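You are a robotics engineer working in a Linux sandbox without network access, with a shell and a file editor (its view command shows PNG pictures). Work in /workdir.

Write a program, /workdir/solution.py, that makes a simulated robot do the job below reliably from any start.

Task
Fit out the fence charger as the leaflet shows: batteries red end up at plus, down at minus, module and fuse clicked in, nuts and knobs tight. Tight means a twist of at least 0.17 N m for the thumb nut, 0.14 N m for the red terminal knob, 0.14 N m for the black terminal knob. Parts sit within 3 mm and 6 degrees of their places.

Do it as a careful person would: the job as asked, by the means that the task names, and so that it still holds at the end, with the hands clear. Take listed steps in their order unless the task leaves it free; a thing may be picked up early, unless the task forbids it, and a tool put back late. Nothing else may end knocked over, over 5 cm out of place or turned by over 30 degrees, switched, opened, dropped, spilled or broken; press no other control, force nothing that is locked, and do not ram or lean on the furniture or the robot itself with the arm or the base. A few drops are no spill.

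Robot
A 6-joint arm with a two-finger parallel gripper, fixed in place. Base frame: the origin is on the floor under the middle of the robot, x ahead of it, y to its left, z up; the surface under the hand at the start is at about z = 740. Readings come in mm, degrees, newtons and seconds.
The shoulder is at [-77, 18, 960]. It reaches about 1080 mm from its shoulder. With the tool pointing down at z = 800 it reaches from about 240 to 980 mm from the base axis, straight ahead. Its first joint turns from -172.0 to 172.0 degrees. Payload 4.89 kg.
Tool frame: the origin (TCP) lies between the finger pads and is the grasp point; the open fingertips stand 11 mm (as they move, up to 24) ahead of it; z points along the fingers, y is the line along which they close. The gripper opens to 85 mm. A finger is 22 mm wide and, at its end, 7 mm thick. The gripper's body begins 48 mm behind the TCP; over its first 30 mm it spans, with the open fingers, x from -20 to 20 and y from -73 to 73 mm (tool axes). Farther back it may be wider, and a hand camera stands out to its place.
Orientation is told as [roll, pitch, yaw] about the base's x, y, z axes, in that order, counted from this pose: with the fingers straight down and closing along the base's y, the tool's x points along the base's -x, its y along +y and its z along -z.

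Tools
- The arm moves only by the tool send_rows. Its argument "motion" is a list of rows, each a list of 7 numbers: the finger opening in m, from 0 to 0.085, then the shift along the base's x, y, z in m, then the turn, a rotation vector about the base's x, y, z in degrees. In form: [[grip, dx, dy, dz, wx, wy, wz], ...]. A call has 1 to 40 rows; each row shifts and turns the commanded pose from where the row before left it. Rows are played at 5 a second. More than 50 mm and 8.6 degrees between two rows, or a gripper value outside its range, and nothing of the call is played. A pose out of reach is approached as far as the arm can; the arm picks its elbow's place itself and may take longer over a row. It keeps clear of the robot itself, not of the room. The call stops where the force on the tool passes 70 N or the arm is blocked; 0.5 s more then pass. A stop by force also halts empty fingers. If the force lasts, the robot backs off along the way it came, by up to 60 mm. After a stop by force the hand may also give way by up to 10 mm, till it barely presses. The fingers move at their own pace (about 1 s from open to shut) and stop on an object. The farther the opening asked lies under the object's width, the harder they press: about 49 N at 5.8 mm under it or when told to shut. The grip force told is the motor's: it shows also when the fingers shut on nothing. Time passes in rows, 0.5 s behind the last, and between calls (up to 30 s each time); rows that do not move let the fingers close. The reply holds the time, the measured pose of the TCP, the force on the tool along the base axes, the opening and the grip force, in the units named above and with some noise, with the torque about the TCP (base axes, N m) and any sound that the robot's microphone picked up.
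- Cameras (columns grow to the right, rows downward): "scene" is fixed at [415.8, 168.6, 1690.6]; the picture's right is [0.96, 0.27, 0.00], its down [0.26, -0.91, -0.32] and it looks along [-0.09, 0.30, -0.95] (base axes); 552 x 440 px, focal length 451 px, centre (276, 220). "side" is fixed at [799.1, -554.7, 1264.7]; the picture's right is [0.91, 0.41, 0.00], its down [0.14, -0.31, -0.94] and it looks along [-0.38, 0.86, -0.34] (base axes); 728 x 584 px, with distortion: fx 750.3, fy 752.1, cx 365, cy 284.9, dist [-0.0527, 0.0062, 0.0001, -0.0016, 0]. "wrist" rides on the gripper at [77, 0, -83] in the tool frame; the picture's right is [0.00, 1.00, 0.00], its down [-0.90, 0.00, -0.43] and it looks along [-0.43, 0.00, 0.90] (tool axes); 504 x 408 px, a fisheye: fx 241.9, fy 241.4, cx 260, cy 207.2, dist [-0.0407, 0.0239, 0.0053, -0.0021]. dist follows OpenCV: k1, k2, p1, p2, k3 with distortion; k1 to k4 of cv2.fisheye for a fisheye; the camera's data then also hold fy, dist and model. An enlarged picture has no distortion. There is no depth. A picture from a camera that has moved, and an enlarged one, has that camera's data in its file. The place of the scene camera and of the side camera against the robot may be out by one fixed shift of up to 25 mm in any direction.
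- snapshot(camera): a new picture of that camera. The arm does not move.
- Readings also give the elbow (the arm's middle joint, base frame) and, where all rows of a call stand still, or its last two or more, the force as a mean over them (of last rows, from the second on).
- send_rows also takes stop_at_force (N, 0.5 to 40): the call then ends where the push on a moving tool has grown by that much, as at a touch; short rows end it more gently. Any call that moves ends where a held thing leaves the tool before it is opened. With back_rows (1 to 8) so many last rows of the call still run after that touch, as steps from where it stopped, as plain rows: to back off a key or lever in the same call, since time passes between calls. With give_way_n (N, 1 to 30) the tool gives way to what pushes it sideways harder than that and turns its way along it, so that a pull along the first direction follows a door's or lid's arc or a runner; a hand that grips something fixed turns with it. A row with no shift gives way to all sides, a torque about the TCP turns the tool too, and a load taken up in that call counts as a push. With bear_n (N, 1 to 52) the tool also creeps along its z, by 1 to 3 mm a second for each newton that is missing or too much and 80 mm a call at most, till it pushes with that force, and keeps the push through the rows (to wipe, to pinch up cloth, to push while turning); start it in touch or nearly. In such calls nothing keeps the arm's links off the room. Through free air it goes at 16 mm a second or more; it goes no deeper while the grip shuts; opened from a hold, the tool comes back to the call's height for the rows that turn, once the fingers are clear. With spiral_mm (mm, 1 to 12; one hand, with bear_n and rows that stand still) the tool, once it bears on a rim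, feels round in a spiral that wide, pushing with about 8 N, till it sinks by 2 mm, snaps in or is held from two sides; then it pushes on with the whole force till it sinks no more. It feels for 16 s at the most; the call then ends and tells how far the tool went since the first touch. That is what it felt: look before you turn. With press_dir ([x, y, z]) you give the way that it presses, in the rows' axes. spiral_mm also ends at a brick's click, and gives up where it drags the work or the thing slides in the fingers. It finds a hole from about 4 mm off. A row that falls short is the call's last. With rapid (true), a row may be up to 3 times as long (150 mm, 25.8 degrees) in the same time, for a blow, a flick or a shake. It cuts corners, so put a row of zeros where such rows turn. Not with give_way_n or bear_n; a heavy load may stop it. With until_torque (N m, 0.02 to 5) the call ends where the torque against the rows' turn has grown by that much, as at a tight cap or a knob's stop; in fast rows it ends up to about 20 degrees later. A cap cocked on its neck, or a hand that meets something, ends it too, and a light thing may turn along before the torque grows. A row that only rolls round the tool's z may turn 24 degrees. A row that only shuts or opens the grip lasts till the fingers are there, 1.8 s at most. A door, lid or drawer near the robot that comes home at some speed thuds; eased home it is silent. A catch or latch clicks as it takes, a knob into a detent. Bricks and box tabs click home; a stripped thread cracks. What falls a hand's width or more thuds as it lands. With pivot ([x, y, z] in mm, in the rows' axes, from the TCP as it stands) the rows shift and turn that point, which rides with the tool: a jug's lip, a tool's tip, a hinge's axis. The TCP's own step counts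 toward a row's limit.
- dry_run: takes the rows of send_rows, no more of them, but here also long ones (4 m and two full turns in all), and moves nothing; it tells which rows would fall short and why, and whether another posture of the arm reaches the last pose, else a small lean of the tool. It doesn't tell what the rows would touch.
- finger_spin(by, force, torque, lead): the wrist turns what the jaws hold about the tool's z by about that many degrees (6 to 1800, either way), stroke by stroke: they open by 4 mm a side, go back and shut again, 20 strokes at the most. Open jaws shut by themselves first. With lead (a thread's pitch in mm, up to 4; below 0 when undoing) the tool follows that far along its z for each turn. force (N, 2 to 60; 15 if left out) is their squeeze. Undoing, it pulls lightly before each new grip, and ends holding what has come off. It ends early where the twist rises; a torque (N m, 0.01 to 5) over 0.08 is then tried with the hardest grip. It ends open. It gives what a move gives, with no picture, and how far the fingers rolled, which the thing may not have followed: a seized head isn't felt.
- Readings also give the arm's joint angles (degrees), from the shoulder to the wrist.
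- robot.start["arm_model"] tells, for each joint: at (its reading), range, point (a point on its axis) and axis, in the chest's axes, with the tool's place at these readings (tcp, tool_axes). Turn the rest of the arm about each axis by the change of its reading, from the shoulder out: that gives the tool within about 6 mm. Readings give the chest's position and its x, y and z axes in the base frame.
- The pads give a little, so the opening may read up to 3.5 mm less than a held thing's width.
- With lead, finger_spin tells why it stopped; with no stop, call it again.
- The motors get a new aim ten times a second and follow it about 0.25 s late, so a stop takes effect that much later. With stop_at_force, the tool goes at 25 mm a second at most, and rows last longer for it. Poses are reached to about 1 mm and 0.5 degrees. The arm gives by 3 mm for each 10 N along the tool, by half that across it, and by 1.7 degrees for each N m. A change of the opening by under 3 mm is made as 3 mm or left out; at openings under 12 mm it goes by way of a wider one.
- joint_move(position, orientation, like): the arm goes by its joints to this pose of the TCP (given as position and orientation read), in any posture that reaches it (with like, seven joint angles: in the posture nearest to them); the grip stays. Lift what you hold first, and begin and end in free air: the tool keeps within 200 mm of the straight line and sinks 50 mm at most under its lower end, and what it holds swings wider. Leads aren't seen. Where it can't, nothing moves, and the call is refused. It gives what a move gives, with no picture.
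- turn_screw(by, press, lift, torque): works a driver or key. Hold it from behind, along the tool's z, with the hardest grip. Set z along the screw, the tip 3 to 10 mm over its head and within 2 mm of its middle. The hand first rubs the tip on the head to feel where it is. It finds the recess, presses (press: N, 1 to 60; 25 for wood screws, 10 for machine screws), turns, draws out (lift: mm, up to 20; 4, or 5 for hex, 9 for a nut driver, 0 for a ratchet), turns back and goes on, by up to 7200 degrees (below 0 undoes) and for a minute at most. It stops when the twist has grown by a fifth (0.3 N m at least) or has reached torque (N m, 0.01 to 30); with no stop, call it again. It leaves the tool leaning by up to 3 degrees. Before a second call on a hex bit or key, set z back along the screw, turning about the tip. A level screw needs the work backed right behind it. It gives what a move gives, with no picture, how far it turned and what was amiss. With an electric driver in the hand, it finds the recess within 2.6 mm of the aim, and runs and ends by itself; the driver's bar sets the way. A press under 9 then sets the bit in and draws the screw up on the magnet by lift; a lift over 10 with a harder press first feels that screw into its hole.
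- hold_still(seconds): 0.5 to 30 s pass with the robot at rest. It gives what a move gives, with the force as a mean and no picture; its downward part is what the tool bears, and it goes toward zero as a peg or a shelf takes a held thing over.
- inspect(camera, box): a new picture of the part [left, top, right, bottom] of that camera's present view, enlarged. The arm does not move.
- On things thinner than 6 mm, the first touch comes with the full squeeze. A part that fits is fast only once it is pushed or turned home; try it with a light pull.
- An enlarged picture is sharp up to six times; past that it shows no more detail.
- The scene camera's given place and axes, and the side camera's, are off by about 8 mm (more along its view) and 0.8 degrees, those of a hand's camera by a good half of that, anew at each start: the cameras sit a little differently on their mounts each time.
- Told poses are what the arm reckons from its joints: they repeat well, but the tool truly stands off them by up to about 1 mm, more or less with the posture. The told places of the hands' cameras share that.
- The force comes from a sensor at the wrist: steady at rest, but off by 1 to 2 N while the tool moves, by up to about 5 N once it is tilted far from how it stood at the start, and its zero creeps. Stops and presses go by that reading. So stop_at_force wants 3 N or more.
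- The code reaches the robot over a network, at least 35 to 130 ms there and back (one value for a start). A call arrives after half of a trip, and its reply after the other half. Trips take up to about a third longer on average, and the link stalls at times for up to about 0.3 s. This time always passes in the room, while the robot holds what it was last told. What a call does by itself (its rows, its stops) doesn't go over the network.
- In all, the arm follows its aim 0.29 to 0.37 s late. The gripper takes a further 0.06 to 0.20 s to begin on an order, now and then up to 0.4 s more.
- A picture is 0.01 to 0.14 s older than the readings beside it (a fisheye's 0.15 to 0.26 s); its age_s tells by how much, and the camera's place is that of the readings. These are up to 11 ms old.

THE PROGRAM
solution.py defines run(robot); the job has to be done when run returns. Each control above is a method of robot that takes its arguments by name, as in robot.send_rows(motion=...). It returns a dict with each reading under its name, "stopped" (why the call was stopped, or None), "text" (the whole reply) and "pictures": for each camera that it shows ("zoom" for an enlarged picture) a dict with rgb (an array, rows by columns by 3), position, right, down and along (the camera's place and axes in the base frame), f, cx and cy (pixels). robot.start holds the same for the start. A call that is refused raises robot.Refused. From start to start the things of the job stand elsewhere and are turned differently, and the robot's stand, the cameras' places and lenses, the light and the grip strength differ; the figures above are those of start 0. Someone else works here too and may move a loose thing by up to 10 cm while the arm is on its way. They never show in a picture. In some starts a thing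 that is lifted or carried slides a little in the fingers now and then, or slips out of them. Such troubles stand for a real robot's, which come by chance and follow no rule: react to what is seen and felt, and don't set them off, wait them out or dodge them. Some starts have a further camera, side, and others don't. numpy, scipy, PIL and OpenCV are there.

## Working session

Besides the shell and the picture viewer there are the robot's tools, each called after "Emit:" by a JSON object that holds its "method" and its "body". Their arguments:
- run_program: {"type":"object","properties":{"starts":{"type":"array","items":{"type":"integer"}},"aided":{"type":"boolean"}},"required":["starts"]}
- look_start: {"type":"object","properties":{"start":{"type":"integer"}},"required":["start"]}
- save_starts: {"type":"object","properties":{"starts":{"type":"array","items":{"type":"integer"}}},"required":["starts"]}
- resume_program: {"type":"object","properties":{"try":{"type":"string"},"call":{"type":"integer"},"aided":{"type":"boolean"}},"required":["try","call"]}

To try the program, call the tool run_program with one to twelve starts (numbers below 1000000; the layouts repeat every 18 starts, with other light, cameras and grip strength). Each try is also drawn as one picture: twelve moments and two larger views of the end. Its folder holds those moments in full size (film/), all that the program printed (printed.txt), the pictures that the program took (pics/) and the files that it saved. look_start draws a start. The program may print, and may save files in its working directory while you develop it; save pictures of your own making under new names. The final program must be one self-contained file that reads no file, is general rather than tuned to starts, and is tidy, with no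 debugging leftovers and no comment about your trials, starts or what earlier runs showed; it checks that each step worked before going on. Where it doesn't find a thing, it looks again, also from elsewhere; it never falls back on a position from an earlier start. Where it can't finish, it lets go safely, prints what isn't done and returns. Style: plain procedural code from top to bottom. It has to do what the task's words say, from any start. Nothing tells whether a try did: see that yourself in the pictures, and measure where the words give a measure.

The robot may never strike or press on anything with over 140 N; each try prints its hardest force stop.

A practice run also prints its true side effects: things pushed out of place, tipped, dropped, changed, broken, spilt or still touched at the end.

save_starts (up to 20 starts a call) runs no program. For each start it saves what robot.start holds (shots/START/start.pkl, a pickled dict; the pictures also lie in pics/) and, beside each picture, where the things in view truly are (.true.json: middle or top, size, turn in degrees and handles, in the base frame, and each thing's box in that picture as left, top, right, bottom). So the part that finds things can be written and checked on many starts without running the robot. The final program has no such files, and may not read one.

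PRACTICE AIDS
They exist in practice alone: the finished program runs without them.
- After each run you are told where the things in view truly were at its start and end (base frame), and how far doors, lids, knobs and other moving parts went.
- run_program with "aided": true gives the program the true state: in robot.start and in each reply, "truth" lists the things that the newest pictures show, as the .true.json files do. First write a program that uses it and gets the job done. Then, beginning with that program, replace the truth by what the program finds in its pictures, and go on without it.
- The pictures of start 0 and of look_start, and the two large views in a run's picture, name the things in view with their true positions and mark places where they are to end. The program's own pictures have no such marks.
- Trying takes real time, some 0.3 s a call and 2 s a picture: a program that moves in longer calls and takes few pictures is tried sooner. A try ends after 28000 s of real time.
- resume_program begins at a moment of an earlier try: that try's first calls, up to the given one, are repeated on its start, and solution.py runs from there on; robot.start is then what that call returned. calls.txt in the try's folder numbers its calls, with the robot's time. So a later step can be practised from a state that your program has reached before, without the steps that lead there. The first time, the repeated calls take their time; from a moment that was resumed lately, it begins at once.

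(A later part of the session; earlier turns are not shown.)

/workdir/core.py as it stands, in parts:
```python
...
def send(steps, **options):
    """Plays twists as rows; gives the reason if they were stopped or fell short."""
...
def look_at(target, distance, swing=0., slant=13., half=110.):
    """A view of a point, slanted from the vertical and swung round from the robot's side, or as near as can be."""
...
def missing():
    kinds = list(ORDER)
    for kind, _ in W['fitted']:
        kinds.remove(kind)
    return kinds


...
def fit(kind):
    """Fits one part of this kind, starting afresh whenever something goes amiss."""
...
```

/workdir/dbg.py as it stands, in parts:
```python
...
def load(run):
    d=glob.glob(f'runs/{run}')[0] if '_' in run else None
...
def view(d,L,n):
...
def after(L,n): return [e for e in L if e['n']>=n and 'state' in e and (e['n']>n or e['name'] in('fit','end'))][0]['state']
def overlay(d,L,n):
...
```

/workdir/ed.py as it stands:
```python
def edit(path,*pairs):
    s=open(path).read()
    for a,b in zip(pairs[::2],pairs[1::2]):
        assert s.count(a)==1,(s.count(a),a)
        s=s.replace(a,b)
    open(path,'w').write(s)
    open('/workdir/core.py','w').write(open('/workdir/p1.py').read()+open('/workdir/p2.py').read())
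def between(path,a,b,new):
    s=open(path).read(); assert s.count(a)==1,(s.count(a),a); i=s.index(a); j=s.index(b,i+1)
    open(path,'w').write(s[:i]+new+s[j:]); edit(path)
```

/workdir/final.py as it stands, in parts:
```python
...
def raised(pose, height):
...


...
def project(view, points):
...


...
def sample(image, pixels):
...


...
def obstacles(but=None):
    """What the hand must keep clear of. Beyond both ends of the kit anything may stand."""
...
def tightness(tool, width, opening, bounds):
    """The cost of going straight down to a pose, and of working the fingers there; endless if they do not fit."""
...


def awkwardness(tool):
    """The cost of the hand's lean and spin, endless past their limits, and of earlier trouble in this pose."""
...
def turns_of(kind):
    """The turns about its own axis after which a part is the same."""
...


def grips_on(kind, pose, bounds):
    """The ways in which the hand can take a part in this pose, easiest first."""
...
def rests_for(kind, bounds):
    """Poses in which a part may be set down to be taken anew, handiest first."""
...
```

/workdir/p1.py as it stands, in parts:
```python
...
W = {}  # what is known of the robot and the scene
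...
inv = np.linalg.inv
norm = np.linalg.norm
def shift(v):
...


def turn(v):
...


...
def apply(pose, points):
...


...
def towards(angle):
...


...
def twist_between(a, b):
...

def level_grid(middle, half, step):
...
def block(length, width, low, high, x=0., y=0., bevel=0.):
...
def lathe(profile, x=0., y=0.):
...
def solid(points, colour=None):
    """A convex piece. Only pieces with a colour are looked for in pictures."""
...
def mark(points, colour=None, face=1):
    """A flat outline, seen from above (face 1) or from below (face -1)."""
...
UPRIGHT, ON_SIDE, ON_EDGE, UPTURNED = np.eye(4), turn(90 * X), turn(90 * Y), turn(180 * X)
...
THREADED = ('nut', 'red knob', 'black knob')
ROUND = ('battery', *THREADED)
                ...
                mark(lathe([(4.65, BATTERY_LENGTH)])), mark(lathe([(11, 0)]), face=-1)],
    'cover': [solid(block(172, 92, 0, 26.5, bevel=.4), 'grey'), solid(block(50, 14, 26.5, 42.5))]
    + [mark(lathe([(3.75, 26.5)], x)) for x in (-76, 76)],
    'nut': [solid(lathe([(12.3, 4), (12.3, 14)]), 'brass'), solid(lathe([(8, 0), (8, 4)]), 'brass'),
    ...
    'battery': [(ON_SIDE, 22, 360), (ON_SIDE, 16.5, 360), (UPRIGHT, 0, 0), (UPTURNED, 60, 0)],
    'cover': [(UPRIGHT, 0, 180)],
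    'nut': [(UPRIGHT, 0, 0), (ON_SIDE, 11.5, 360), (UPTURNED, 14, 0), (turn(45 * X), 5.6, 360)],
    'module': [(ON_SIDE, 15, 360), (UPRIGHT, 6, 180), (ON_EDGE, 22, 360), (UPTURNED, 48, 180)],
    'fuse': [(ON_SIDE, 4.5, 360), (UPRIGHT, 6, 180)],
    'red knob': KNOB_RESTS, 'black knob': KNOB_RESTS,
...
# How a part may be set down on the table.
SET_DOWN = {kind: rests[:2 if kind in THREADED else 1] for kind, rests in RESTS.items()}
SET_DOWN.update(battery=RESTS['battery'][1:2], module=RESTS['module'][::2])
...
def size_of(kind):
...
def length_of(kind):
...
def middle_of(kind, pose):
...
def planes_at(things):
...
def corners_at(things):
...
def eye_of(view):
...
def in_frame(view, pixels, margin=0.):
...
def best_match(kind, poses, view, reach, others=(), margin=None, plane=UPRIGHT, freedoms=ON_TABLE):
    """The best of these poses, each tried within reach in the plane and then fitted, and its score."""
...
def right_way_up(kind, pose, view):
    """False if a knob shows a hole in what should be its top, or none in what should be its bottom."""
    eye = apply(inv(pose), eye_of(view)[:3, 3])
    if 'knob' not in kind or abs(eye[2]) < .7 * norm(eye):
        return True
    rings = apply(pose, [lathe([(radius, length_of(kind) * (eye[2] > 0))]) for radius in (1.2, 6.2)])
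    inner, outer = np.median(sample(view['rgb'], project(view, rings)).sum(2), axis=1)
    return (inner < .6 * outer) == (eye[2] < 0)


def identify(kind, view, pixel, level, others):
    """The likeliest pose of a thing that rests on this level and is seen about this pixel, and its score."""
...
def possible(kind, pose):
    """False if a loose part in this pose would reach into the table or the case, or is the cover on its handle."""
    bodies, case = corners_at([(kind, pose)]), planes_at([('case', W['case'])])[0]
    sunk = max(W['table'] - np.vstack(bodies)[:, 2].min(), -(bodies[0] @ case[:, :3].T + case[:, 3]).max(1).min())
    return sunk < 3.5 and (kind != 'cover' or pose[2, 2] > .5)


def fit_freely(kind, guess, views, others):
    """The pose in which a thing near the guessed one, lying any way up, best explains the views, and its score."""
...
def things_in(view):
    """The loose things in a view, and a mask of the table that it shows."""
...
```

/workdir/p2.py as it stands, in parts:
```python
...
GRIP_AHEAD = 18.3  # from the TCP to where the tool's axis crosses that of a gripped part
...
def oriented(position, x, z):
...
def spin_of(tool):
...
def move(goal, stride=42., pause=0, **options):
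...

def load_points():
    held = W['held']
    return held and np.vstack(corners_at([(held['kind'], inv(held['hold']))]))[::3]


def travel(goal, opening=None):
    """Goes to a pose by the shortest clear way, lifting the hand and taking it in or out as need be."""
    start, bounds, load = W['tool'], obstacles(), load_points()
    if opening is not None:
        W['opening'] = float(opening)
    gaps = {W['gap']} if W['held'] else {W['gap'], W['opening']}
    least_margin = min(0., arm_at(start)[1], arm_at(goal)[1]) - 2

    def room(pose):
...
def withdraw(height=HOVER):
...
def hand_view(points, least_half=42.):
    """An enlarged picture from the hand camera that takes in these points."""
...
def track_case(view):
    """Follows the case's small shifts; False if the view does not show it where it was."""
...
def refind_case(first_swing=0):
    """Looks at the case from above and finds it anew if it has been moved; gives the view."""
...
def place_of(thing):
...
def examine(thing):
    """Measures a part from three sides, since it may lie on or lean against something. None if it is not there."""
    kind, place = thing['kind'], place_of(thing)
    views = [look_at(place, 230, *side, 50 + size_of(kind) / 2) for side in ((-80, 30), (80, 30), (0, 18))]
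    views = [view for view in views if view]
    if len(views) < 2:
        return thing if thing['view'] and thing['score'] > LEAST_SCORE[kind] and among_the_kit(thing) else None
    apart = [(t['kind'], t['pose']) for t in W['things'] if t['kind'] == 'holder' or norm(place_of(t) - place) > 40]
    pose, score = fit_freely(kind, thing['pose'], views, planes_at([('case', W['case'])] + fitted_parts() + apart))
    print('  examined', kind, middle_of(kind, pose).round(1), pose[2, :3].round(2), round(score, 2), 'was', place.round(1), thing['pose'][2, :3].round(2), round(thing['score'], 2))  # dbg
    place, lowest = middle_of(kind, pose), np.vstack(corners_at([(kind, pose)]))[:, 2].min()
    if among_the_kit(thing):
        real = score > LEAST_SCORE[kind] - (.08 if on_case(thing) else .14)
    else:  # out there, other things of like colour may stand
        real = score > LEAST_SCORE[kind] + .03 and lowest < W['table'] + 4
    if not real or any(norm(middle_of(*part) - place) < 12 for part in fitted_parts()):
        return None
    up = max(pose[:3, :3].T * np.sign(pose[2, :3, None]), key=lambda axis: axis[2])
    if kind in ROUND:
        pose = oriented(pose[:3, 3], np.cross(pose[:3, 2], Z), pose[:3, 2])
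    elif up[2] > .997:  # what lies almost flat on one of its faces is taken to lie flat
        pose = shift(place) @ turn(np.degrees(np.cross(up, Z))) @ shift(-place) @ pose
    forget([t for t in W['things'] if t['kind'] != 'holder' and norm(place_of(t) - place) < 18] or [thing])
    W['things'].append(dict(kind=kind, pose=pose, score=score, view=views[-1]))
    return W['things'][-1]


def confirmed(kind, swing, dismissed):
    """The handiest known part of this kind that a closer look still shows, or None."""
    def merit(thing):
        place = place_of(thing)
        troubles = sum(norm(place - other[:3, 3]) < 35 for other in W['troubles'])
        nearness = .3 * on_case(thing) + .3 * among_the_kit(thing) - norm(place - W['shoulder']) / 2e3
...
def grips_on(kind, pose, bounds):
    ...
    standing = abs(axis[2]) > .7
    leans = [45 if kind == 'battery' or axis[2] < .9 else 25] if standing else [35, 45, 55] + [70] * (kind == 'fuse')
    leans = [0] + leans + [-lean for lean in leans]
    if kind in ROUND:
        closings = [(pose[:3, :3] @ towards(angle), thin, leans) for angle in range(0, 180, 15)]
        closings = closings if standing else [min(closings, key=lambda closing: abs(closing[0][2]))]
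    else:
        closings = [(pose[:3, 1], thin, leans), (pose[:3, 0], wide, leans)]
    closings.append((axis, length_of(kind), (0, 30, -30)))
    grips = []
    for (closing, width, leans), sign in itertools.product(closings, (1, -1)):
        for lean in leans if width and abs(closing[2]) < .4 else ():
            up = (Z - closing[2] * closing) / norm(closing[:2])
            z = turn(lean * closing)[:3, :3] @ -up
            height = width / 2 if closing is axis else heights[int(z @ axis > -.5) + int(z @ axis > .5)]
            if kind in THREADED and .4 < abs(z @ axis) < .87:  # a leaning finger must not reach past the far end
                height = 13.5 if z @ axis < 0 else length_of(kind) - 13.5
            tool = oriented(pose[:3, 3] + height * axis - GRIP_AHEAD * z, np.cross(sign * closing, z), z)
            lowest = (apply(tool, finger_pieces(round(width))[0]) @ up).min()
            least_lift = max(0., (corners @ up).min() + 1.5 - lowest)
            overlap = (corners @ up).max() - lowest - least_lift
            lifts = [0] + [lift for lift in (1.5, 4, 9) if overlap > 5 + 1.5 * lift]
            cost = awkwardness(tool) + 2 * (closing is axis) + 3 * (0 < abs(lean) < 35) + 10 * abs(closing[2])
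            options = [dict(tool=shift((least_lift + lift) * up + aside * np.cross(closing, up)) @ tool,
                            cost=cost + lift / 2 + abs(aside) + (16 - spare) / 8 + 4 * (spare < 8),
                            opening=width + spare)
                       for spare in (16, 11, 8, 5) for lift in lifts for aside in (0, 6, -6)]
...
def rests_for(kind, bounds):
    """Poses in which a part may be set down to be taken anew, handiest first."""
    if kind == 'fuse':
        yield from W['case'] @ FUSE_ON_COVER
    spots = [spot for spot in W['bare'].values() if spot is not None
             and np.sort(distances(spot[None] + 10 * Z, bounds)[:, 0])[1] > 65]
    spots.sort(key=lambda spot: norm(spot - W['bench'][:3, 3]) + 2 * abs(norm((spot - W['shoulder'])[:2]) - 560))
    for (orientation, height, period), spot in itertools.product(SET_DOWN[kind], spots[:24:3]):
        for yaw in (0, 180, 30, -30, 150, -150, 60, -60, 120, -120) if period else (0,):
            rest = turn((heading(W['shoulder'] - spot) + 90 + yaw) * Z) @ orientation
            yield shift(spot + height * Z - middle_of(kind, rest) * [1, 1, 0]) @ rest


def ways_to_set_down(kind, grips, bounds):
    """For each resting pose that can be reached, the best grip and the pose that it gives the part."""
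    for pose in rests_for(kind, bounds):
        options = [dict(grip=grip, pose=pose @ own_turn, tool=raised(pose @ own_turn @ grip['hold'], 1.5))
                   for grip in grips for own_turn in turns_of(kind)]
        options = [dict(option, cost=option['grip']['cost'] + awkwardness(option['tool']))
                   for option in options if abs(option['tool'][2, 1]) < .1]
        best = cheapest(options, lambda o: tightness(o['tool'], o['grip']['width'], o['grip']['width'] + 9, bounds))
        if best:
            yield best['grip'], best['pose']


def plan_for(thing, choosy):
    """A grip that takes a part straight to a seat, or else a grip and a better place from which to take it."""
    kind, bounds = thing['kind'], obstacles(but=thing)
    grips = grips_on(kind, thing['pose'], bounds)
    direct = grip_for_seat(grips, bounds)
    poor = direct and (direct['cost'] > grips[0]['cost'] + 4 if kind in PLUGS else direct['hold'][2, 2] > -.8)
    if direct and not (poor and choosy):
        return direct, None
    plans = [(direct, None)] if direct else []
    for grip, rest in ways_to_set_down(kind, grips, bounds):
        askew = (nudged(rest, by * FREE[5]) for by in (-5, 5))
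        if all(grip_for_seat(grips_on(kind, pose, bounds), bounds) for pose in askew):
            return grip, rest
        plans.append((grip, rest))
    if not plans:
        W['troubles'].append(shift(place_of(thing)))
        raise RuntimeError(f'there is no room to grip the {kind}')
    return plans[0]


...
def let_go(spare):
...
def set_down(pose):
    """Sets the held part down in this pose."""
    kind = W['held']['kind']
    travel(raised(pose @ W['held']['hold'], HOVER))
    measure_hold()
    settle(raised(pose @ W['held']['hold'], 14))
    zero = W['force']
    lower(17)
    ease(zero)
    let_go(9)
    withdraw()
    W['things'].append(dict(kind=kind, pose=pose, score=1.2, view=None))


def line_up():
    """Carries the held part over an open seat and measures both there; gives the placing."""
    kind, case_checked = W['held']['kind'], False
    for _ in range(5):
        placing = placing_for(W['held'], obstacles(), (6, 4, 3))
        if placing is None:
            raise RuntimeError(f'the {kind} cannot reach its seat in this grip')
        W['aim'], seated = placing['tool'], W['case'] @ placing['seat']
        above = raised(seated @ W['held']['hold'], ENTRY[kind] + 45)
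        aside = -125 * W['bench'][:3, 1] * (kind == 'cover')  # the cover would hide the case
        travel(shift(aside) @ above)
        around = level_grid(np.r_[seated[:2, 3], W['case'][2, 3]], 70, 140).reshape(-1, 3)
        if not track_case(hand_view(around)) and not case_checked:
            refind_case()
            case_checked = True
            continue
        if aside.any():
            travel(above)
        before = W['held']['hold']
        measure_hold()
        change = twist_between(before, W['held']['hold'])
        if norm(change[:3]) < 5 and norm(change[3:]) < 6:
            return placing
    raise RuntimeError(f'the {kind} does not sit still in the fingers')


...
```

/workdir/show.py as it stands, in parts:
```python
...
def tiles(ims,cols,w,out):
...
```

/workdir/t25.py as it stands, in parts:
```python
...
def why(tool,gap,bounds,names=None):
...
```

```bash
cd /workdir && python - <<'E'
from ed import edit,between
between('p2.py','def load_points():','def travel(','''def load_points():
    """Points that fill the box round the held part, in the tool's frame; None with an empty hand."""
    if not W['held']:
        return None
    corners = np.vstack(corners_at([(W['held']['kind'], UPRIGHT)]))
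    ticks = (np.linspace(low, high, int((high - low) / 12) + 2) for low, high in zip(corners.min(0), corners.max(0)))
    return apply(inv(W['held']['hold']), list(itertools.product(*ticks)))


''')
edit('p2.py',
"kind, case_checked = W['held']['kind'], False","kind, case_looks = W['held']['kind'], 2",
"""        aside = -125 * W['bench'][:3, 1] * (kind == 'cover')  # the cover would hide the case
        travel(shift(aside) @ above)
        around = level_grid(np.r_[seated[:2, 3], W['case'][2, 3]], 70, 140).reshape(-1, 3)
        if not track_case(hand_view(around)) and not case_checked:
            refind_case()
            case_checked = True
            continue
        if aside.any():
            travel(above)
""","""        if case_looks:
            travel(shift(-125 * W['bench'][:3, 1] * (kind == 'cover')) @ above)  # the cover would hide the case
            around = level_grid(np.r_[seated[:2, 3], W['case'][2, 3]], 70, 140).reshape(-1, 3)
            case_looks = 0 if track_case(hand_view(around)) else case_looks - 1
        if case_looks:
            refind_case()
            continue
        if norm(twist_between(W['tool'], above)) > 3:
            travel(above)
""",
"closings.append((axis, length_of(kind), (0, 30, -30)))","closings.append((axis, length_of(kind), (0, 30, -30, 45, -45)))")
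edit('p1.py',"'fuse': [(ON_SIDE, 4.5, 360), (UPRIGHT, 6, 180)],","'fuse': [(ON_SIDE, 4.5, 360), (UPRIGHT, 6, 180), (ON_EDGE, 14.5, 360)],")
E
timeout 280 python t95.py | tail -15 | cut -c5- | tr '\n' ';' ; echo; timeout 280 python t94.py | tail -14
```

```text
start433 34 least room of the cover 14.0 at row 1;start432 15 least room of the cover 39.5 at row 4;start296 17 least room of the cover 27.0 at row 9;start405 21 least room of the cover 26.4 at row 6;start410 29 least room of the cover 26.9 at row 12;start412 20 least room of the cover 38.0 at row 1;start413 26 least room of the cover 24.9 at row 10;start414 24 least room of the cover 25.0 at row 8;start415 23 least room of the cover 14.9 at row 1;start416 26 least room of the cover 27.5 at row 11;start417 21 least room of the cover 18.8 at row 9;start421 26 least room of the cover 27.5 at row 15;start423 21 least room of the cover 26.1 at row 8;start427 28 least room of the cover 34.4 at row 14;start428 30 least room of the cover 30.8 at row 8;
9 6.4 lean 45.0 spin 72 hold [-21.9   0.   38.4] [ 0.71 -0.   -0.71]
9 6.6 lean 45.0 spin -108 hold [-21.9   0.   38.4] [ 0.71 -0.   -0.71]
9 6.9 lean 55.0 spin -107 hold [-19.5   0.   40.5] [ 0.57 -0.   -0.82]
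32.0 7.2 lean 30.0 spin -36 hold [-19.8   9.2  16. ] [ 0.87 -0.5   0.  ]
32.0 7.8 lean 30.0 spin 144 hold [-19.8   9.2  16. ] [ 0.87 -0.5   0.  ]
32.0 12.0 lean 30.0 spin -23 hold [-19.8  -9.1  16. ] [0.87 0.5  0.  ]
0  FAIL 0
45  FAIL 0
90  FAIL 0
135  FAIL 0
180  FAIL 0
225  FAIL 0
270  FAIL 0
315  FAIL 0
```

```bash
cd /workdir && python - <<'E'
from ed import edit,between
edit('p2.py',
'''def ways_to_set_down(kind, grips, bounds):
    """For each resting pose that can be reached, the best grip and the pose that it gives the part."""''',
'''def ways_to_set_down(kind, grips, bounds, short=1.5):
    """For each resting pose that can be reached to within so much, the best grip and the part's pose."""''',
"tool=raised(pose @ own_turn @ grip['hold'], 1.5))","tool=raised(pose @ own_turn @ grip['hold'], short))",
"""    if not plans:
        W['troubles']""","""    plans = plans or list(itertools.islice(ways_to_set_down(kind, grips, bounds, 7.), 1))
    if not plans:
        W['troubles']""")
E
timeout 500 python t94.py | tail -24 | grep -v "^9 "
cat > t96.py <<'E'
from dbg import *
# the hollow side of the cover: where is the inner edge of its rim?
for run,ns in (('026_start432',(567,569,571)),('026_start433',(555,557,559))):
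    d,L=load(run)
    for n in ns:
        v=view(d,L,n); s=after(L,ns[-1]); p=[t for t in s['things'] if t['kind']=='cover'][0]['pose']
        out=[]
        for own,nrm in ((np.c_[np.linspace(-70,70,15),np.full(15,46),np.full(15,26.5)],Y),(np.c_[np.linspace(-70,70,15),np.full(15,-46),np.full(15,26.5)],-Y),(np.c_[np.full(9,86),np.linspace(-32,32,9),np.full(9,26.5)],X),(np.c_[np.full(9,-86),np.linspace(-32,32,9),np.full(9,26.5)],-X)):
            ds=np.arange(-2,9,.25); prof=np.array([sample(v['rgb'],project(v,apply(p,own-k*nrm))[None])[0].mean() for k in ds]); g=np.abs(np.gradient(prof))
            a=g[ds<1.5].argmax(); b=g[ds>=1.5].argmax(); out.append(f'{ds[a]:.2f}..{ds[ds>=1.5][b]:.2f}({g[ds>=1.5][b]*8:.0f})')
        print(run,n,out)
E
python t96.py
```

```text
 [ -1.     0.    -0.   754.8 ]
 [  0.     0.     0.     1.  ]]
32.0 2.2 lean 0.0 spin -31 hold [-18.3   0.   16. ] [ 1. -0.  0.]
32.0 2.7 lean 0.0 spin 149 hold [-18.3   0.   16. ] [ 1. -0.  0.]
32.0 4.3 lean 45.0 spin -35 hold [-16.9  12.9  16. ] [ 0.71 -0.71  0.  ]
32.0 4.8 lean 45.0 spin 145 hold [-16.9  12.9  16. ] [ 0.71 -0.71  0.  ]
32.0 7.2 lean 30.0 spin -36 hold [-19.8   9.2  16. ] [ 0.87 -0.5   0.  ]
32.0 7.8 lean 30.0 spin 144 hold [-19.8   9.2  16. ] [ 0.87 -0.5   0.  ]
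32.0 12.0 lean 30.0 spin -23 hold [-19.8  -9.1  16. ] [0.87 0.5  0.  ]
0  FAIL 1
45  FAIL 1
90  FAIL 1
135  FAIL 0
180  FAIL 1
225  FAIL 1
270  FAIL 1
315  FAIL 0
026_start432 567 ['0.25..2.75(83)', '-0.50..4.00(153)', '1.25..4.00(73)', '-0.50..2.25(291)']
026_start432 569 ['-0.50..8.00(141)', '0.50..7.25(110)', '0.50..2.75(208)', '0.25..3.25(51)']
026_start432 571 ['0.00..2.50(80)', '0.50..3.00(240)', '0.00..2.75(106)', '0.25..3.00(104)']
026_start433 555 ['0.25..2.50(227)', '0.50..1.50(50)', '0.75..3.25(95)', '-0.50..2.75(475)']
026_start433 557 ['0.00..3.00(146)', '0.00..5.75(229)', '-0.50..5.25(152)', '0.50..2.50(84)']
026_start433 559 ['0.00..3.00(252)', '0.00..2.25(95)', '0.00..3.00(130)', '0.00..5.75(354)']
```

```bash
cd /workdir && cat > t97.py <<'E'
from t25 import *
import itertools
d,L=load('026_start445'); W.clear(); W.update(after(L,608)); W['troubles']=[]
th=[t for t in W['things'] if t['kind']=='fuse'][0]; b=obstacles(but=th)
G=[g for g in grips_on('fuse',th['pose'],b) if g['width']==32 and abs(g['hold'][1,2])>.6]
R=list(rests_for('fuse',b)); print(len(R))
for pose in R[:1]+R[9:12]:
    for g in G[:1]:
        for t in turns_of('fuse'):
            tool=raised(pose@t@g['hold'],7)
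            if tool[2,2]<0: print(pose[:3,3].round(),round(awkwardness(tool),1),tool[2,1].round(2),why(tool,32,b),why(tool,41,b),tightness(tool,32,41,b))
E
python t97.py
```

```text
85
[433. 685. 819.] inf -0.0 ball15-b21[25. 25. 10.] 33.0 finger-b18[50. 14. 16.] -5.0 ball15-b21[25. 25. 10.] 33.0 finger-b18[50. 14. 16.] -7.0 inf
[193. 524. 745.] 1.5 -0.0 ball17-b25[27. 27. 18.] 34.6 finger-b43[4000. 4000.  500.] 0.3 ball17-b25[27. 27. 18.] 34.6 finger-b43[4000. 4000.  500.] 1.0 inf
[214. 518. 745.] inf -0.0 ball15-b25[27. 27. 18.] 30.1 finger-b43[4000. 4000.  500.] 0.3 ball15-b25[27. 27. 18.] 30.1 finger-b43[4000. 4000.  500.] 1.0 inf
[194. 553. 745.] 1.1 -0.0 ball15-b43[4000. 4000.  500.] 38.4 finger-b43[4000. 4000.  500.] 0.3 ball15-b43[4000. 4000.  500.] 38.4 finger-b43[4000. 4000.  500.] 1.0 inf
```

```bash
cd /workdir && cat res.py; python - <<'E'
from ed import edit,between
edit('p2.py',"ways_to_set_down(kind, grips, bounds, 7.)","ways_to_set_down(kind, grips, bounds, 9.)",
"""    if kind in ROUND:
        closings = [(pose[:3, :3] @ towards(angle), thin, leans) for angle in range(0, 180, 15)]
        closings = closings if standing else [min(closings, key=lambda closing: abs(closing[0][2]))]
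    else:
        closings = [(pose[:3, 1], thin, leans), (pose[:3, 0], wide, leans)]
    closings.append((axis, length_of(kind), (0, 30, -30, 45, -45)))
    grips = []
    for (closing, width, leans), sign in itertools.product(closings, (1, -1)):
""","""    if kind in ROUND:
        closings = [(pose[:3, :3] @ towards(angle), thin, leans, None) for angle in range(0, 180, 15)]
        closings = closings if standing else [min(closings, key=lambda closing: abs(closing[0][2]))]
    else:
        closings = [(pose[:3, 1], thin, leans, None), (pose[:3, 0], wide, leans, None)]
    closings.append((axis, length_of(kind), (0, 30, -30, 45, -45), length_of(kind) / 2 * Z))
    if kind == 'cover' and axis[2] < -.7:  # open side up, it is taken by an end wall
        leans = np.array([45, -45, 35, -35]) - np.degrees(np.arcsin(pose[2, 1]))
        closings = [(pose[:3, 0], 3, leans, [x, 0, 9]) for x in (-84.5, 84.5)]
    elif kind == 'cover' and not standing:  # on its side, by the ends of its handle
        closings = [(pose[:3, 0], 50, np.sign(pose[2, 1]) * np.array([35, 45, 55]), 39.5 * Z)]
    grips = []
    for (closing, width, leans, point), sign in itertools.product(closings, (1, -1)):
""",
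"""            height = width / 2 if closing is axis else heights[int(z @ axis > -.5) + int(z @ axis > .5)]
""","""            height = heights[int(z @ axis > -.5) + int(z @ axis > .5)]
""",
"""            tool = oriented(pose[:3, 3] + height * axis - GRIP_AHEAD * z, np.cross(sign * closing, z), z)
""","""            pinch = apply(pose, height * Z if point is None else point)
            tool = oriented(pinch - GRIP_AHEAD * z, np.cross(sign * closing, z), z)
""",
"[:, 0])[1] > 65]","[:, 0])[1] > max(65, size_of(kind) / 2 + 25)]",
"60, -60, 120, -120) if period","60, -60, 120, -120, 90, -90) if period",
"""    let_go(9)
    withdraw()
""","""    let_go(9)
    if kind == 'cover':  # a finger may be inside it
        move(W['tool'] @ shift(-40 * Z), 12., pause=1)
    withdraw()
""")
edit('p1.py',
"""solid(block(50, 14, 26.5, 42.5))]
    + [mark(lathe([(3.75, 26.5)], x)) for x in (-76, 76)],""","""solid(block(50, 14, 26.5, 42.5), 'grey'),
              mark(block(166.5, 86.5, 0, 0), face=-1)] + [mark(lathe([(3.75, 26.5)], x)) for x in (-76, 76)],""",
"'cover': [(UPRIGHT, 0, 180)],","'cover': [(UPRIGHT, 0, 180), (ON_SIDE, 46, 360), (UPTURNED, 42.5, 180), (turn(157.7 * X), 42, 360)],",
"rests[:2 if kind in THREADED else 1]","rests[:2 if kind in (*THREADED, 'cover') else 1]",
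'''    """False if a loose part in this pose would reach into the table or the case, or is the cover on its handle."""''',
'''    """False if a loose part in this pose would reach into the table or the case."""''',
"return sunk < 3.5 and (kind != 'cover' or pose[2, 2] > .5)","return sunk < 3.5",
'''    """False if a knob shows a hole in what should be its top, or none in what should be its bottom."""
    eye = apply(inv(pose), eye_of(view)[:3, 3])
    if 'knob' not in kind or abs(eye[2]) < .7 * norm(eye):
        return True
''','''    """False if the holes that tell a knob's or the cover's top from its bottom speak against this pose."""
    eye = apply(inv(pose), eye_of(view)[:3, 3])
    if not ('knob' in kind or kind == 'cover') or abs(eye[2]) < .7 * norm(eye):
        return True
    if kind == 'cover':
        rings = apply(pose, [lathe([(radius, 26.5 * (eye[2] > 0))], x) for radius in (1.2, 6.2) for x in (-76, 76)])
        inner, outer = np.median(sample(view['rgb'], project(view, rings)).sum(2), axis=1).reshape(2, 2)
        return (inner < .8 * outer).all() == (eye[2] > 0) or not in_frame(view, project(view, rings)).all()
''')
E
cat > t98.py <<'E'
from t25 import *
import time,sys
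def ratio(pose,v):
    eye=apply(inv(pose),eye_of(v)[:3,3])
    rings = apply(pose, [lathe([(radius, 26.5 * (eye[2] > 0))], x) for radius in (1.2, 6.2) for x in (-76, 76)])
    i,o=np.median(sample(v['rgb'], project(v, rings)).sum(2), axis=1).reshape(2, 2); return (i/o).round(2)
if sys.argv[1]=='a':
  for run,ns in (('026_start432',(305,309,311,313,314)),('026_start433',(310,314,316,318,320))):
    d,L=load(run); ins=[e['n'] for e in L if e['name']=='inspect']
    ex=[e['n'] for e in L if e['name']=='inspect' and 'examine' in e['by'] and e['n']>ns[0]][:3]
    pre=[n for n in ins if ns[0]-2<n<ex[0]]
    for n in pre:
        v=view(d,L,n); W['astray']='cover'; f,_=things_in(v); print(run,n,[(t['pose'][2,2].round(2),round(t['score'],2),place_of(t).round()) for t in f if t['kind']=='cover'])
    V=[view(d,L,n) for n in ex]; th=[t for t in W['things'] if t['kind']=='cover'][0]; t0=time.time()
    p,s=fit_freely('cover',th['pose'],V,planes_at([('case',W['case'])])); print('  free',p[2,:3].round(2),middle_of('cover',p).round(1),round(s,2),[ratio(p,v) for v in V],round(time.time()-t0))
    th['pose']=p; t=''
    for moves in range(4):
        t0=time.time()
        try: g,rest=plan_for(th,False)
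        except RuntimeError as e: t+=' FAIL'; break
        t+=f" [w {g['width']} lean {np.degrees(np.arccos(min(1,-g['tool'][2,2]))):.0f} spin {spin_of(g['tool']):.0f} {time.time()-t0:.0f}s]"
        if rest is None: break
        th['pose']=rest; t+=f'->{rest[:3,3].round()} {rest[2,2]:.1f}'
    print('  ',t)
else:
  for run in sorted(glob.glob('runs/025_*')):
    d,L=load(run[5:]); e=[e for e in L if e['name']=='inspect' and 'pick_up' in e['by'] and len(e['state']['fitted'])==6][-1]
    P=[t for t in e['state']['things'] if t['kind']=='cover'][0]['pose']; s=''
    for x in [x for x in L if x['name']=='inspect' and x['n']<=e['n'] and ('survey' in x['by'] and x['n']<45 or x['n']>=e['n']-2)]:
        v=view(d,L,x['n'])
        if not in_frame(v,project(v,middle_of('cover',P))): continue
        p,sc=identify('cover',v,project(v,middle_of('cover',P)),W['table'],planes_at([('case',W['case'])]))
        s+=f" | {p[2,2]:.0f} {sc:.2f} {ratio(p,v).max():.2f}"+('' if x is not e else f" close {right_way_up('cover',best_match('cover',[P],v,6)[0],v)}")
    print(run[-3:],s,flush=True)
E
(timeout 550 python t98.py a > o1.txt 2>&1 &); timeout 550 python t98.py b; sleep 20; cat o1.txt; timeout 100 python t94.py | tail -8
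```

```text
import pickle,numpy as np,core
from core import *
def restore(p,run,n):
    L=pickle.load(open(f'/workdir/runs/{run}/log.pkl','rb'))
    s=[e for e in L if e['n']>=n and 'state' in e and (e['n']>n or e['name'] in('fit','end'))][0]['state']
    last=[e for e in L if e['n']<=n and e['name']=='send_rows'][-1]
    here=[e for e in L if e['n']<=n and 'state' in e][-1]['state']
    W.clear(); W.update(here)
    W['robot']=p; W['lens']=pickle.load(open(f'/workdir/shots/{int(run.split("start")[1])%18}/start.pkl','rb'))['pictures']['wrist']
    for t in W['things']: t['view']=None
    send([STILL]*2)
    return L
405  | 1 0.99 0.06 | 1 1.00 0.03 | 1 0.98 0.06 close True
410  | 1 0.92 0.19 | 1 0.99 0.03 | 1 0.97 0.04 close True
412  | 1 1.00 0.09 | 1 1.00 0.09 | 1 0.99 0.05 close True
413  | 1 0.97 0.06 | 1 1.00 0.05 | 1 0.96 0.10 close True
414  | 1 1.00 0.03 | 1 0.65 1.00 | 1 1.00 0.08 | 1 0.99 0.06 close True
415  | 1 0.99 0.08 | 1 1.00 0.04 | 1 1.00 0.06 close True
416  | 1 0.84 0.07 | 1 1.00 0.03 | 1 0.94 0.04 close True
417  | 1 1.00 0.03 | 1 1.00 0.06 | 1 0.96 0.05 close True
421  | 1 0.90 0.03 | 1 1.00 0.04 | 1 0.99 0.03 close True
423  | 1 0.99 0.06 | 1 1.00 0.03 | 1 1.00 0.05 close True
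427  | 1 0.92 0.15 | 1 1.00 0.05 | 1 1.00 0.04 close True
428  | 1 0.31 1.00 | 1 1.00 0.03 | 1 0.99 0.02 close True
026_start432 304 [(np.float64(-1.0), np.float64(0.96), array([222., 381., 770.]))]
026_start432 306 [(np.float64(-1.0), np.float64(0.76), array([222., 382., 770.]))]
026_start432 308 [(np.float64(-1.0), np.float64(0.95), array([222., 382., 770.]))]
Traceback (most recent call last):
  File "/workdir/t98.py", line 14, in <module>
    V=[view(d,L,n) for n in ex]; th=[t for t in W['things'] if t['kind']=='cover'][0]; t0=time.time()
                                    ~~~~~~~~~~~~~~~~~~~~~~~~~~~~~~~~~~~~~~~~~~~~~~^^^
IndexError: list index out of range
0  [w 32.0 lean 45]->z819 [w 29 lean 70] 1
45  [w 32.0 lean 45]->z819 [w 29 lean 70] 1
90  [w 32.0 lean 30]->z819 [w 29 lean 70] 1
135  [w 32.0 lean 30]->z819 [w 29 lean 70] 1
180  [w 32.0 lean 30]->z819 [w 29 lean 70] 1
225  [w 32.0 lean 30]->z819 [w 29 lean 70] 1
270  [w 32.0 lean 45]->z819 [w 29 lean 70] 1
315  [w 32.0 lean 45]->z819 [w 29 lean 70] 1
```

```bash
cd /workdir && python - <<'E'
from ed import edit
edit('p1.py',"(inner < .8 * outer).all()","(inner < .6 * outer).all()")
s=open('t98.py').read()
s=s.replace("f,_=things_in(v); print(","f,_=things_in(v); F=[t for t in f if t['kind']=='cover'] or F; print(").replace("th=[t for t in W['things'] if t['kind']=='cover'][0]; t0=time.time()\n    p,s","th=F[0]; W['things']=[t for t in W['things'] if t['kind']!='cover']+[th]; t0=time.time()\n    p,s").replace("if sys.argv[1]=='a':","F=[]\nif sys.argv[1]=='a':")
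open('t98.py','w').write(s)
E
timeout 550 python t98.py a | sed 's/np.float64//g; s/array//g'
```

```text
026_start432 304 [((-1.0), (0.96), ([222., 381., 770.]))]
026_start432 306 [((-1.0), (0.91), ([222., 382., 770.]))]
026_start432 308 [((-1.0), (0.95), ([222., 382., 770.]))]
  free [-0. -0. -1.] [221.9 382.5 770.2] 0.89 [([1.01, 1.01], dtype=float32), ([0.73, 1.03], dtype=float32), ([0.92, 0.93], dtype=float32)] 9
    [w 3 lean 35 spin 9 0s]->[-16. 567. 787.] 0.0 [w 50 lean 35 spin 55 0s]
026_start433 310 [((-1.0), (0.67), ([287., 380., 769.]))]
026_start433 312 [((-0.93), (0.87), ([286., 378., 770.]))]
026_start433 314 [((-0.93), (0.86), ([287., 378., 770.]))]
  free [-0.    0.38 -0.92] [287.  378.2 770.5] 0.92 [([1.03, 1.05], dtype=float32), ([0.57, 1.02], dtype=float32), ([1.03, 0.8 ], dtype=float32)] 9
    [w 3 lean 13 spin -56 0s]->[ 23. 553. 786.] 0.0 [w 50 lean 35 spin 54 0s]
```

```bash
cd /workdir && cat > resume_stub.py <<'E'
import sys; sys.path.insert(0,'/workdir')
import dev, core, res, numpy as np
from core import W
def go(p):
    x=p.start['position']
    run,n=min([('026_start432',302,(306.6,475.8)),('026_start433',306,(272.4,472.3)),('026_start445',595,None)],key=lambda c:30 if c[2] is None else np.hypot(x[0]-c[2][0],x[1]-c[2][1]))[:2]
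    import pickle
    L=pickle.load(open(f'/workdir/runs/{run}/log.pkl','rb'))
    W.clear(); W.update([e for e in L if e['n']>n and 'state' in e][0]['state'])
    W['robot']=p; W['lens']=pickle.load(open(f'/workdir/shots/{int(run.split("start")[1])%18}/start.pkl','rb'))['pictures']['wrist']
    W['held']=None; W['opening']=20.; core.send([core.STILL]*2)
    fetch,review=core.fetch,core.review_batteries
    def once(*a):
        core.fetch,core.review_batteries=fetch,review; raise RuntimeError('resumed')
    core.fetch=core.review_batteries=once
    for kind in core.missing()[:1]: core.fit(kind)
    core.look_at(W['case'][:3,3],380)
def run(robot): dev.go(robot,go)
E
cp resume_stub.py solution.py; sed -n '302p' runs/026_start432/calls.txt
```

```text
302 725.0 s send_rows
```

Emit:
{"method": "resume_program", "body": {"try": "026_start432", "call": 302, "aided": true}}

```text
start 432: the program ran to its end; ended at 882 s after 70 calls; force stops 0; side effects: none; picture: runs/027_start432/film.png
truly, at the start (base frame, mm): fence charger case middle [393.0, 506.0, 785.0], turned -46.0 degrees; battery middle [114.0, 713.0, 762.0], turned -45.0 degrees; battery middle [153.0, 672.0, 762.0], turned -45.0 degrees; battery middle [192.0, 633.0, 762.0], turned -45.0 degrees; battery middle [179.0, 778.0, 762.0], turned -45.0 degrees; battery middle [219.0, 738.0, 762.0], turned -45.0 degrees; battery middle [257.0, 698.0, 762.0], turned -45.0 degrees; battery cover middle [456.0, 234.0, 761.0], turned 145.0 degrees; thumb nut middle [149.0, 567.0, 747.0], turned -100.0 degrees; thumb nut middle [215.0, 529.0, 747.0], turned -35.0 degrees; red terminal knob middle [231.0, 434.0, 751.0], turned 68.0 degrees; black terminal knob middle [319.0, 424.0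, 751.0], turned 8.0 degrees; pulse module middle [548.0, 535.0, 755.0], turned 50.0 degrees; blade fuse middle [523.0, 346.0, 762.0], turned -45.0 degrees
truly, at the end (base frame, mm): fence charger case middle [393.0, 506.0, 785.0], turned -46.0 degrees; battery middle [335.0, 600.0, 779.0], turned -153.0 degrees; battery middle [302.0, 567.0, 779.0], turned 148.0 degrees; battery middle [367.0, 499.0, 779.0], turned -87.0 degrees; battery middle [401.0, 532.0, 779.0], turned 179.0 degrees; battery middle [335.0, 532.0, 779.0], turned -167.0 degrees; battery middle [369.0, 566.0, 779.0], turned 133.0 degrees; battery cover middle [351.0, 550.0, 809.0], turned -46.0 degrees; thumb nut middle [122.0, 564.0, 747.0], turned -148.0 degrees; thumb nut middle [217.0, 531.0, 747.0], turned -31.0 degrees; red terminal knob middle [229.0, 462.0, 751.0], turned 25.0 degrees; black terminal knob middle [226.0, 288.0, 751.0], turned -29.0 degrees; pulse module middle [548.0, 535.0, 755.0], turned 50.0 degrees; blade fuse middle [523.0, 346.0, 762.0], turned -45.0 degrees; leaflet middle [607.0, 714.0, 873.0], turned -43.0 degrees
calls 70 clock 882.1 real 560 cpu 43
```

```bash
cd /workdir && cut -c1-170 runs/027_start432/log.txt && python - <<'E'
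from dbg import *
d,L=load('027_start432')
ns=[e['n'] for e in L if e['name']=='inspect' and any(b in e['by'] for b in('pick_up','measure_hold','height_seen'))]+[[e['n'] for e in L if e['name']=='inspect'][-1]]
print(ns, 'largest force',max(norm(e['reply']['wrist_force']) for e in L if 'by' in e and 'wrist_force' in e['reply']),[e['reply'].get('heard') for e in L if 'by' in e and e['reply'].get('heard')])
tiles([overlay(d,L,n) for n in ns[:6]],3,380,'v/a.png')
E
```

```text
1 727s == fit ('cover',)
1 727s Trying again: resumed.
3 730s   case [-0.56 -0.23 -0.21  0.    0.   -0.17] 0.85
13 749s   examined cover [221.8 382.3 770. ] [ 0. -0. -1.] 0.86 was [221.7 382.6 769.9] [ 0.  0. -1.] 0.97
13 749s cover at [222. 382. 770.] 0.86 grip 3 19 3.2 lean 35 rest True
15 769s   close look [ 0.  -0.2  0.  -0.  -0.  -0.1] 0.88
24 783s   gripped cover gap 2.9 force [ 0.2 -0.1  1. ] touched False
28 791s   hold [-0.5 -0.3 -1.7] [-0.  -0.6 -0.2] 0.95 [2]
43 821s   examined cover [ -2.2 568.1 786.4] [ 0.    1.   -0.01] 0.92 was [ -2.3 568.2 786.6] [ 0. -1.  0.] 0.97
43 821s cover at [ -2. 568. 786.] 0.92 grip 50 66 2.2 lean 35 rest False
45 842s   close look [ 0.6  0.3  0.  -0.   0.   0.1] 0.93
52 853s   gripped cover gap 51.8 force [ 1.9 -0.5  1. ] touched False
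56 860s   case [ 0.91  0.71  0.9   0.    0.   -0.08] 0.52
58 863s   case [ 0.29  0.1   0.1   0.    0.   -0.05] 0.89
60 866s   case [ 0.78  0.64  0.49  0.    0.   -0.06] 0.52
62 869s   hold [-0.2  0.3  0. ] [0.  0.3 0.1] 0.86 [2]
65 876s   try 0 in by 18.7 True force [ 0.  -0.2  0.9] off [ 0.1 -0.4] 
68 879s   seen cover height -0.4 score 0.76
68 879s fitted cover
[15, 28, 45, 62, 68, 70] largest force 4.342810150121693 []
```

View /workdir/v/a.png

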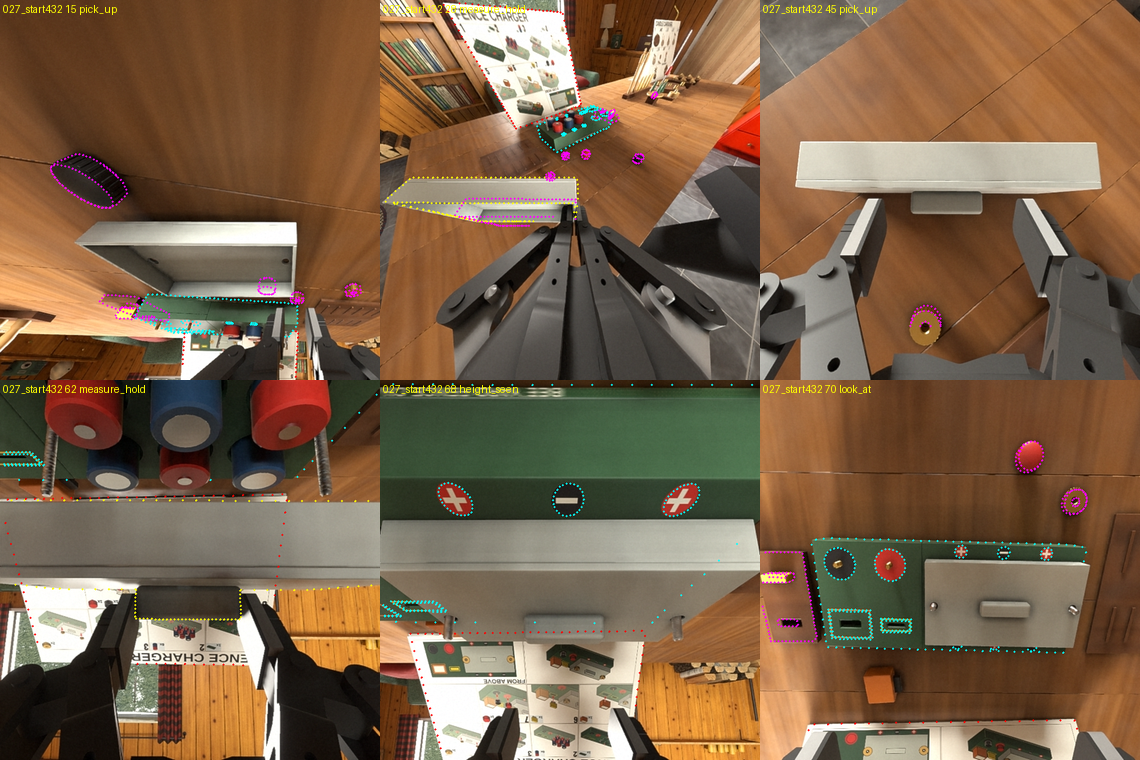

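```bash
cd /workdir && python - <<'E'
from ed import edit
edit('p2.py',"closings = [(pose[:3, 0], 50, np.sign","closings = [(pose[:3, 0], 52, np.sign")
E
head -3 solution.py
```

```text
import sys; sys.path.insert(0,'/workdir')
import dev, core, res, numpy as np
from core import W
```

Emit:
{"method": "resume_program", "body": {"try": "026_start433", "call": 306, "aided": true}}

```text
start 433: the program ran to its end; ended at 887 s after 67 calls; force stops 0; side effects: none; picture: runs/028_start433/film.png
truly, at the start (base frame, mm): fence charger case middle [282.0, 615.0, 785.0], turned 122.0 degrees; battery middle [8.0, 819.0, 762.0], turned -45.0 degrees; battery middle [47.0, 778.0, 762.0], turned -45.0 degrees; battery middle [86.0, 739.0, 762.0], turned -45.0 degrees; battery middle [73.0, 884.0, 762.0], turned -45.0 degrees; battery middle [113.0, 844.0, 762.0], turned -45.0 degrees; battery middle [151.0, 804.0, 762.0], turned -45.0 degrees; battery cover middle [579.0, 353.0, 761.0], turned -98.0 degrees; thumb nut middle [151.0, 488.0, 747.0], turned -83.0 degrees; thumb nut middle [182.0, 451.0, 747.0], turned -44.0 degrees; red terminal knob middle [239.0, 457.0, 751.0], turned 20.0 degrees; black terminal knob middle [342.0, 404.0, 751.0], turned -21.0 degrees; pulse module middle [504.0, 562.0, 755.0], turned -136.0 degrees; blade fuse middle [422.0, 383.0, 744.0], turned 56.0 degrees
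truly, at the end (base frame, mm): fence charger case middle [256.0, 629.0, 785.0], turned 116.0 degrees; battery middle [282.0, 523.0, 779.0], turned 150.0 degrees; battery middle [261.0, 565.0, 779.0], turned -166.0 degrees; battery middle [283.0, 628.0, 779.0], turned -117.0 degrees; battery middle [241.0, 607.0, 779.0], turned 147.0 degrees; battery middle [304.0, 586.0, 779.0], turned 175.0 degrees; battery middle [324.0, 544.0, 779.0], turned 163.0 degrees; battery cover middle [282.0, 574.0, 809.0], turned -63.0 degrees; thumb nut middle [151.0, 488.0, 747.0], turned -83.0 degrees; thumb nut middle [182.0, 451.0, 747.0], turned -44.0 degrees; red terminal knob middle [239.0, 457.0, 751.0], turned 20.0 degrees; black terminal knob middle [346.0, 267.0, 751.0], turned 48.0 degrees; pulse module middle [504.0, 562.0, 755.0], turned -136.0 degrees; blade fuse middle [465.0, 307.0, 744.0], turned 60.0 degrees; leaflet middle [490.0, 811.0, 873.0], turned -39.0 degrees
calls 67 clock 886.4 real 492 cpu 60
```

Emit:
{"method": "resume_program", "body": {"try": "026_start445", "call": 595, "aided": true}}

```text
start 445: the program ran to its end; ended at 1450 s after 88 calls; force stops 0; side effects: none; picture: runs/029_start445/film.png
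truly, at the start (base frame, mm): fence charger case middle [478.0, 648.0, 785.0], turned -52.0 degrees; battery middle [150.0, 819.0, 762.0], turned -45.0 degrees; battery middle [188.0, 778.0, 762.0], turned -45.0 degrees; battery middle [228.0, 739.0, 762.0], turned -45.0 degrees; battery middle [215.0, 884.0, 762.0], turned -45.0 degrees; battery middle [254.0, 844.0, 762.0], turned -45.0 degrees; battery middle [293.0, 804.0, 762.0], turned -45.0 degrees; battery cover middle [723.0, 306.0, 761.0], turned -123.0 degrees; thumb nut middle [232.0, 502.0, 747.0], turned -36.0 degrees; thumb nut middle [414.0, 488.0, 747.0], turned -39.0 degrees; red terminal knob middle [324.0, 505.0, 751.0], turned 42.0 degrees; black terminal knob middle [463.0, 416.0, 751.0], turned -122.0 degrees; pulse module middle [627.0, 369.0, 755.0], turned -32.0 degrees; blade fuse middle [399.0, 378.0, 744.0], turned -111.0 degrees
truly, at the end (base frame, mm): fence charger case middle [479.0, 646.0, 785.0], turned -52.0 degrees; battery middle [432.0, 745.0, 779.0], turned 97.0 degrees; battery middle [461.0, 709.0, 779.0], turned 171.0 degrees; battery middle [394.0, 717.0, 779.0], turned -86.0 degrees; battery middle [423.0, 679.0, 779.0], turned 174.0 degrees; battery middle [489.0, 672.0, 779.0], turned 155.0 degrees; battery middle [452.0, 642.0, 779.0], turned 140.0 degrees; battery cover middle [442.0, 694.0, 809.0], turned 128.0 degrees; thumb nut middle [396.0, 754.0, 821.0], turned -73.0 degrees; thumb nut middle [488.0, 634.0, 821.0], turned -119.0 degrees; red terminal knob middle [324.0, 505.0, 751.0], turned 42.0 degrees; black terminal knob middle [463.0, 416.0, 751.0], turned -122.0 degrees; pulse module middle [576.0, 573.0, 802.0], turned 128.0 degrees; blade fuse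 middle [542.0, 617.0, 794.0], turned 128.0 degrees; leaflet middle [573.0, 869.0, 873.0], turned -50.0 degrees
calls 88 clock 1450.3 real 950 cpu 37
```

```bash
cd /workdir && cp final_v2.py solution.py; grep -v "  case \[" runs/028_start433/log.txt | cut -c1-150; grep -v "  case \[\|push" runs/029_start445/log.txt | cut -c1-150; python - <<'E'
from dbg import *
d,L=load('028_start433'); last=None
for e in L:
    tr=e.get('reply',{}).get('truth') or []
    tr=tr if isinstance(tr,list) else []
    f=[t for t in tr if 'fuse' in str(t.get('name',t.get('thing','')))]
    if f and 'by' in e:
        m=np.round(f[0].get('middle')).tolist()
        if m!=last: print(e['n'],e['by'][-3:],'fuse',m,'tcp',e['reply'].get('position'))
        last=m
print('lowest approaches',[(e['n'],e['reply']['position']) for e in L if 'by' in e and 'position' in e['reply'] and norm(np.array(e['reply']['position'])-[422,383,744])<140])
print('largest force',max(norm(e['reply']['wrist_force']) for e in L if 'by' in e and 'wrist_force' in e['reply']))
E
```

```text
1 720s == fit ('cover',)
1 720s Trying again: resumed.
3 723s   case moved [-26.92  13.43   0.     0.     0.    -5.51] 0.83
13 747s   examined cover [287.  378.2 770.5] [ 0.   -0.38 -0.93] 0.94 was [286.7 378.2 770. ] [ 0.    0.38 -0.93] 0.91
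13 747s cover at [287. 378. 771.] 0.94 grip 3 19 4.7 lean 13 rest True
15 773s   close look [-0.5 -0.6  0.  -0.  -0.  -0.1] 0.95
22 784s   gripped cover gap 2.7 force [-0.1 -0.4 -0.3] touched False
26 793s   hold [ 0.2 -0.7  0.2] [ 0.  -0.7 -0.6] 0.96 [2]
41 821s   examined cover [ 37.  553.9 786.3] [-0.    1.   -0.01] 0.94 was [ 37.2 554.  786.2] [ 0. -1.  0.] 0.98
41 821s cover at [ 37. 554. 786.] 0.94 grip 52 68 2.2 lean 35 rest False
43 847s   close look [ 0.3  0.2  0.   0.  -0.  -0. ] 0.96
47 854s   gripped cover gap 52.1 force [1.  2.7 1.2] touched False
57 871s   hold [ 0.1 -0.1  0.6] [-0.   0.1  0.1] 0.84 [1]
61 879s   try 0 in by 18.3 True force [0.  1.  2.4] off [ 0.1 -0.5] 
65 883s   seen cover height -0.5 score 0.71
65 883s fitted cover
1 1278s == fit ('fuse',)
1 1278s Trying again: resumed.
14 1302s   examined fuse [403.3 480.9 754.8] [-1.  0. -0.] 0.79 was [403.5 480.9 754.8] [-1.  0.  0.] 0.84
14 1302s fuse at [403. 481. 755.] 0.79 grip 32.0 48.0 4.3 lean 45 rest True
16 1320s   close look [-0.1 -0.7  0.  -0.  -0.  -0.1] 0.65
25 1334s   gripped fuse gap 31.9 force [-0.2 -0.1  1.1] touched False
29 1342s   hold [-0.9  0.8  0. ] [-0.  -0.   0.1] 1.0 [0]
43 1368s   examined fuse [416.  672.5 819.3] [ 0.01  1.   -0.01] 0.87 was [416.2 672.7 819.3] [0. 1. 0.] 0.94
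43 1368s fuse at [416. 673. 819.] 0.87 grip 29 45 0.4 lean 70 rest False
45 1386s   close look [-0.1 -0.3  0.  -0.  -0.   0.4] 0.76
54 1400s   gripped fuse gap 28.8 force [-0.1 -1.3  0.5] touched False
59 1408s   hold [ 0.4 -0.4  0.1] [-0. -0. -0.] 0.99 [0]
73 1429s   try 0 in by 5.0 True force [-1.  -1.8  0.8] off [0.3 0.2] 
86 1448s fitted fuseAttributeError: 'NoneType' object has no attribute 'rint'

The above exception was the direct cause of the following exception:

Traceback (most recent call last):
  File "<stdin>", line 8, in <module>
TypeError: loop of ufunc does not support argument 0 of type NoneType which has no callable rint method
```

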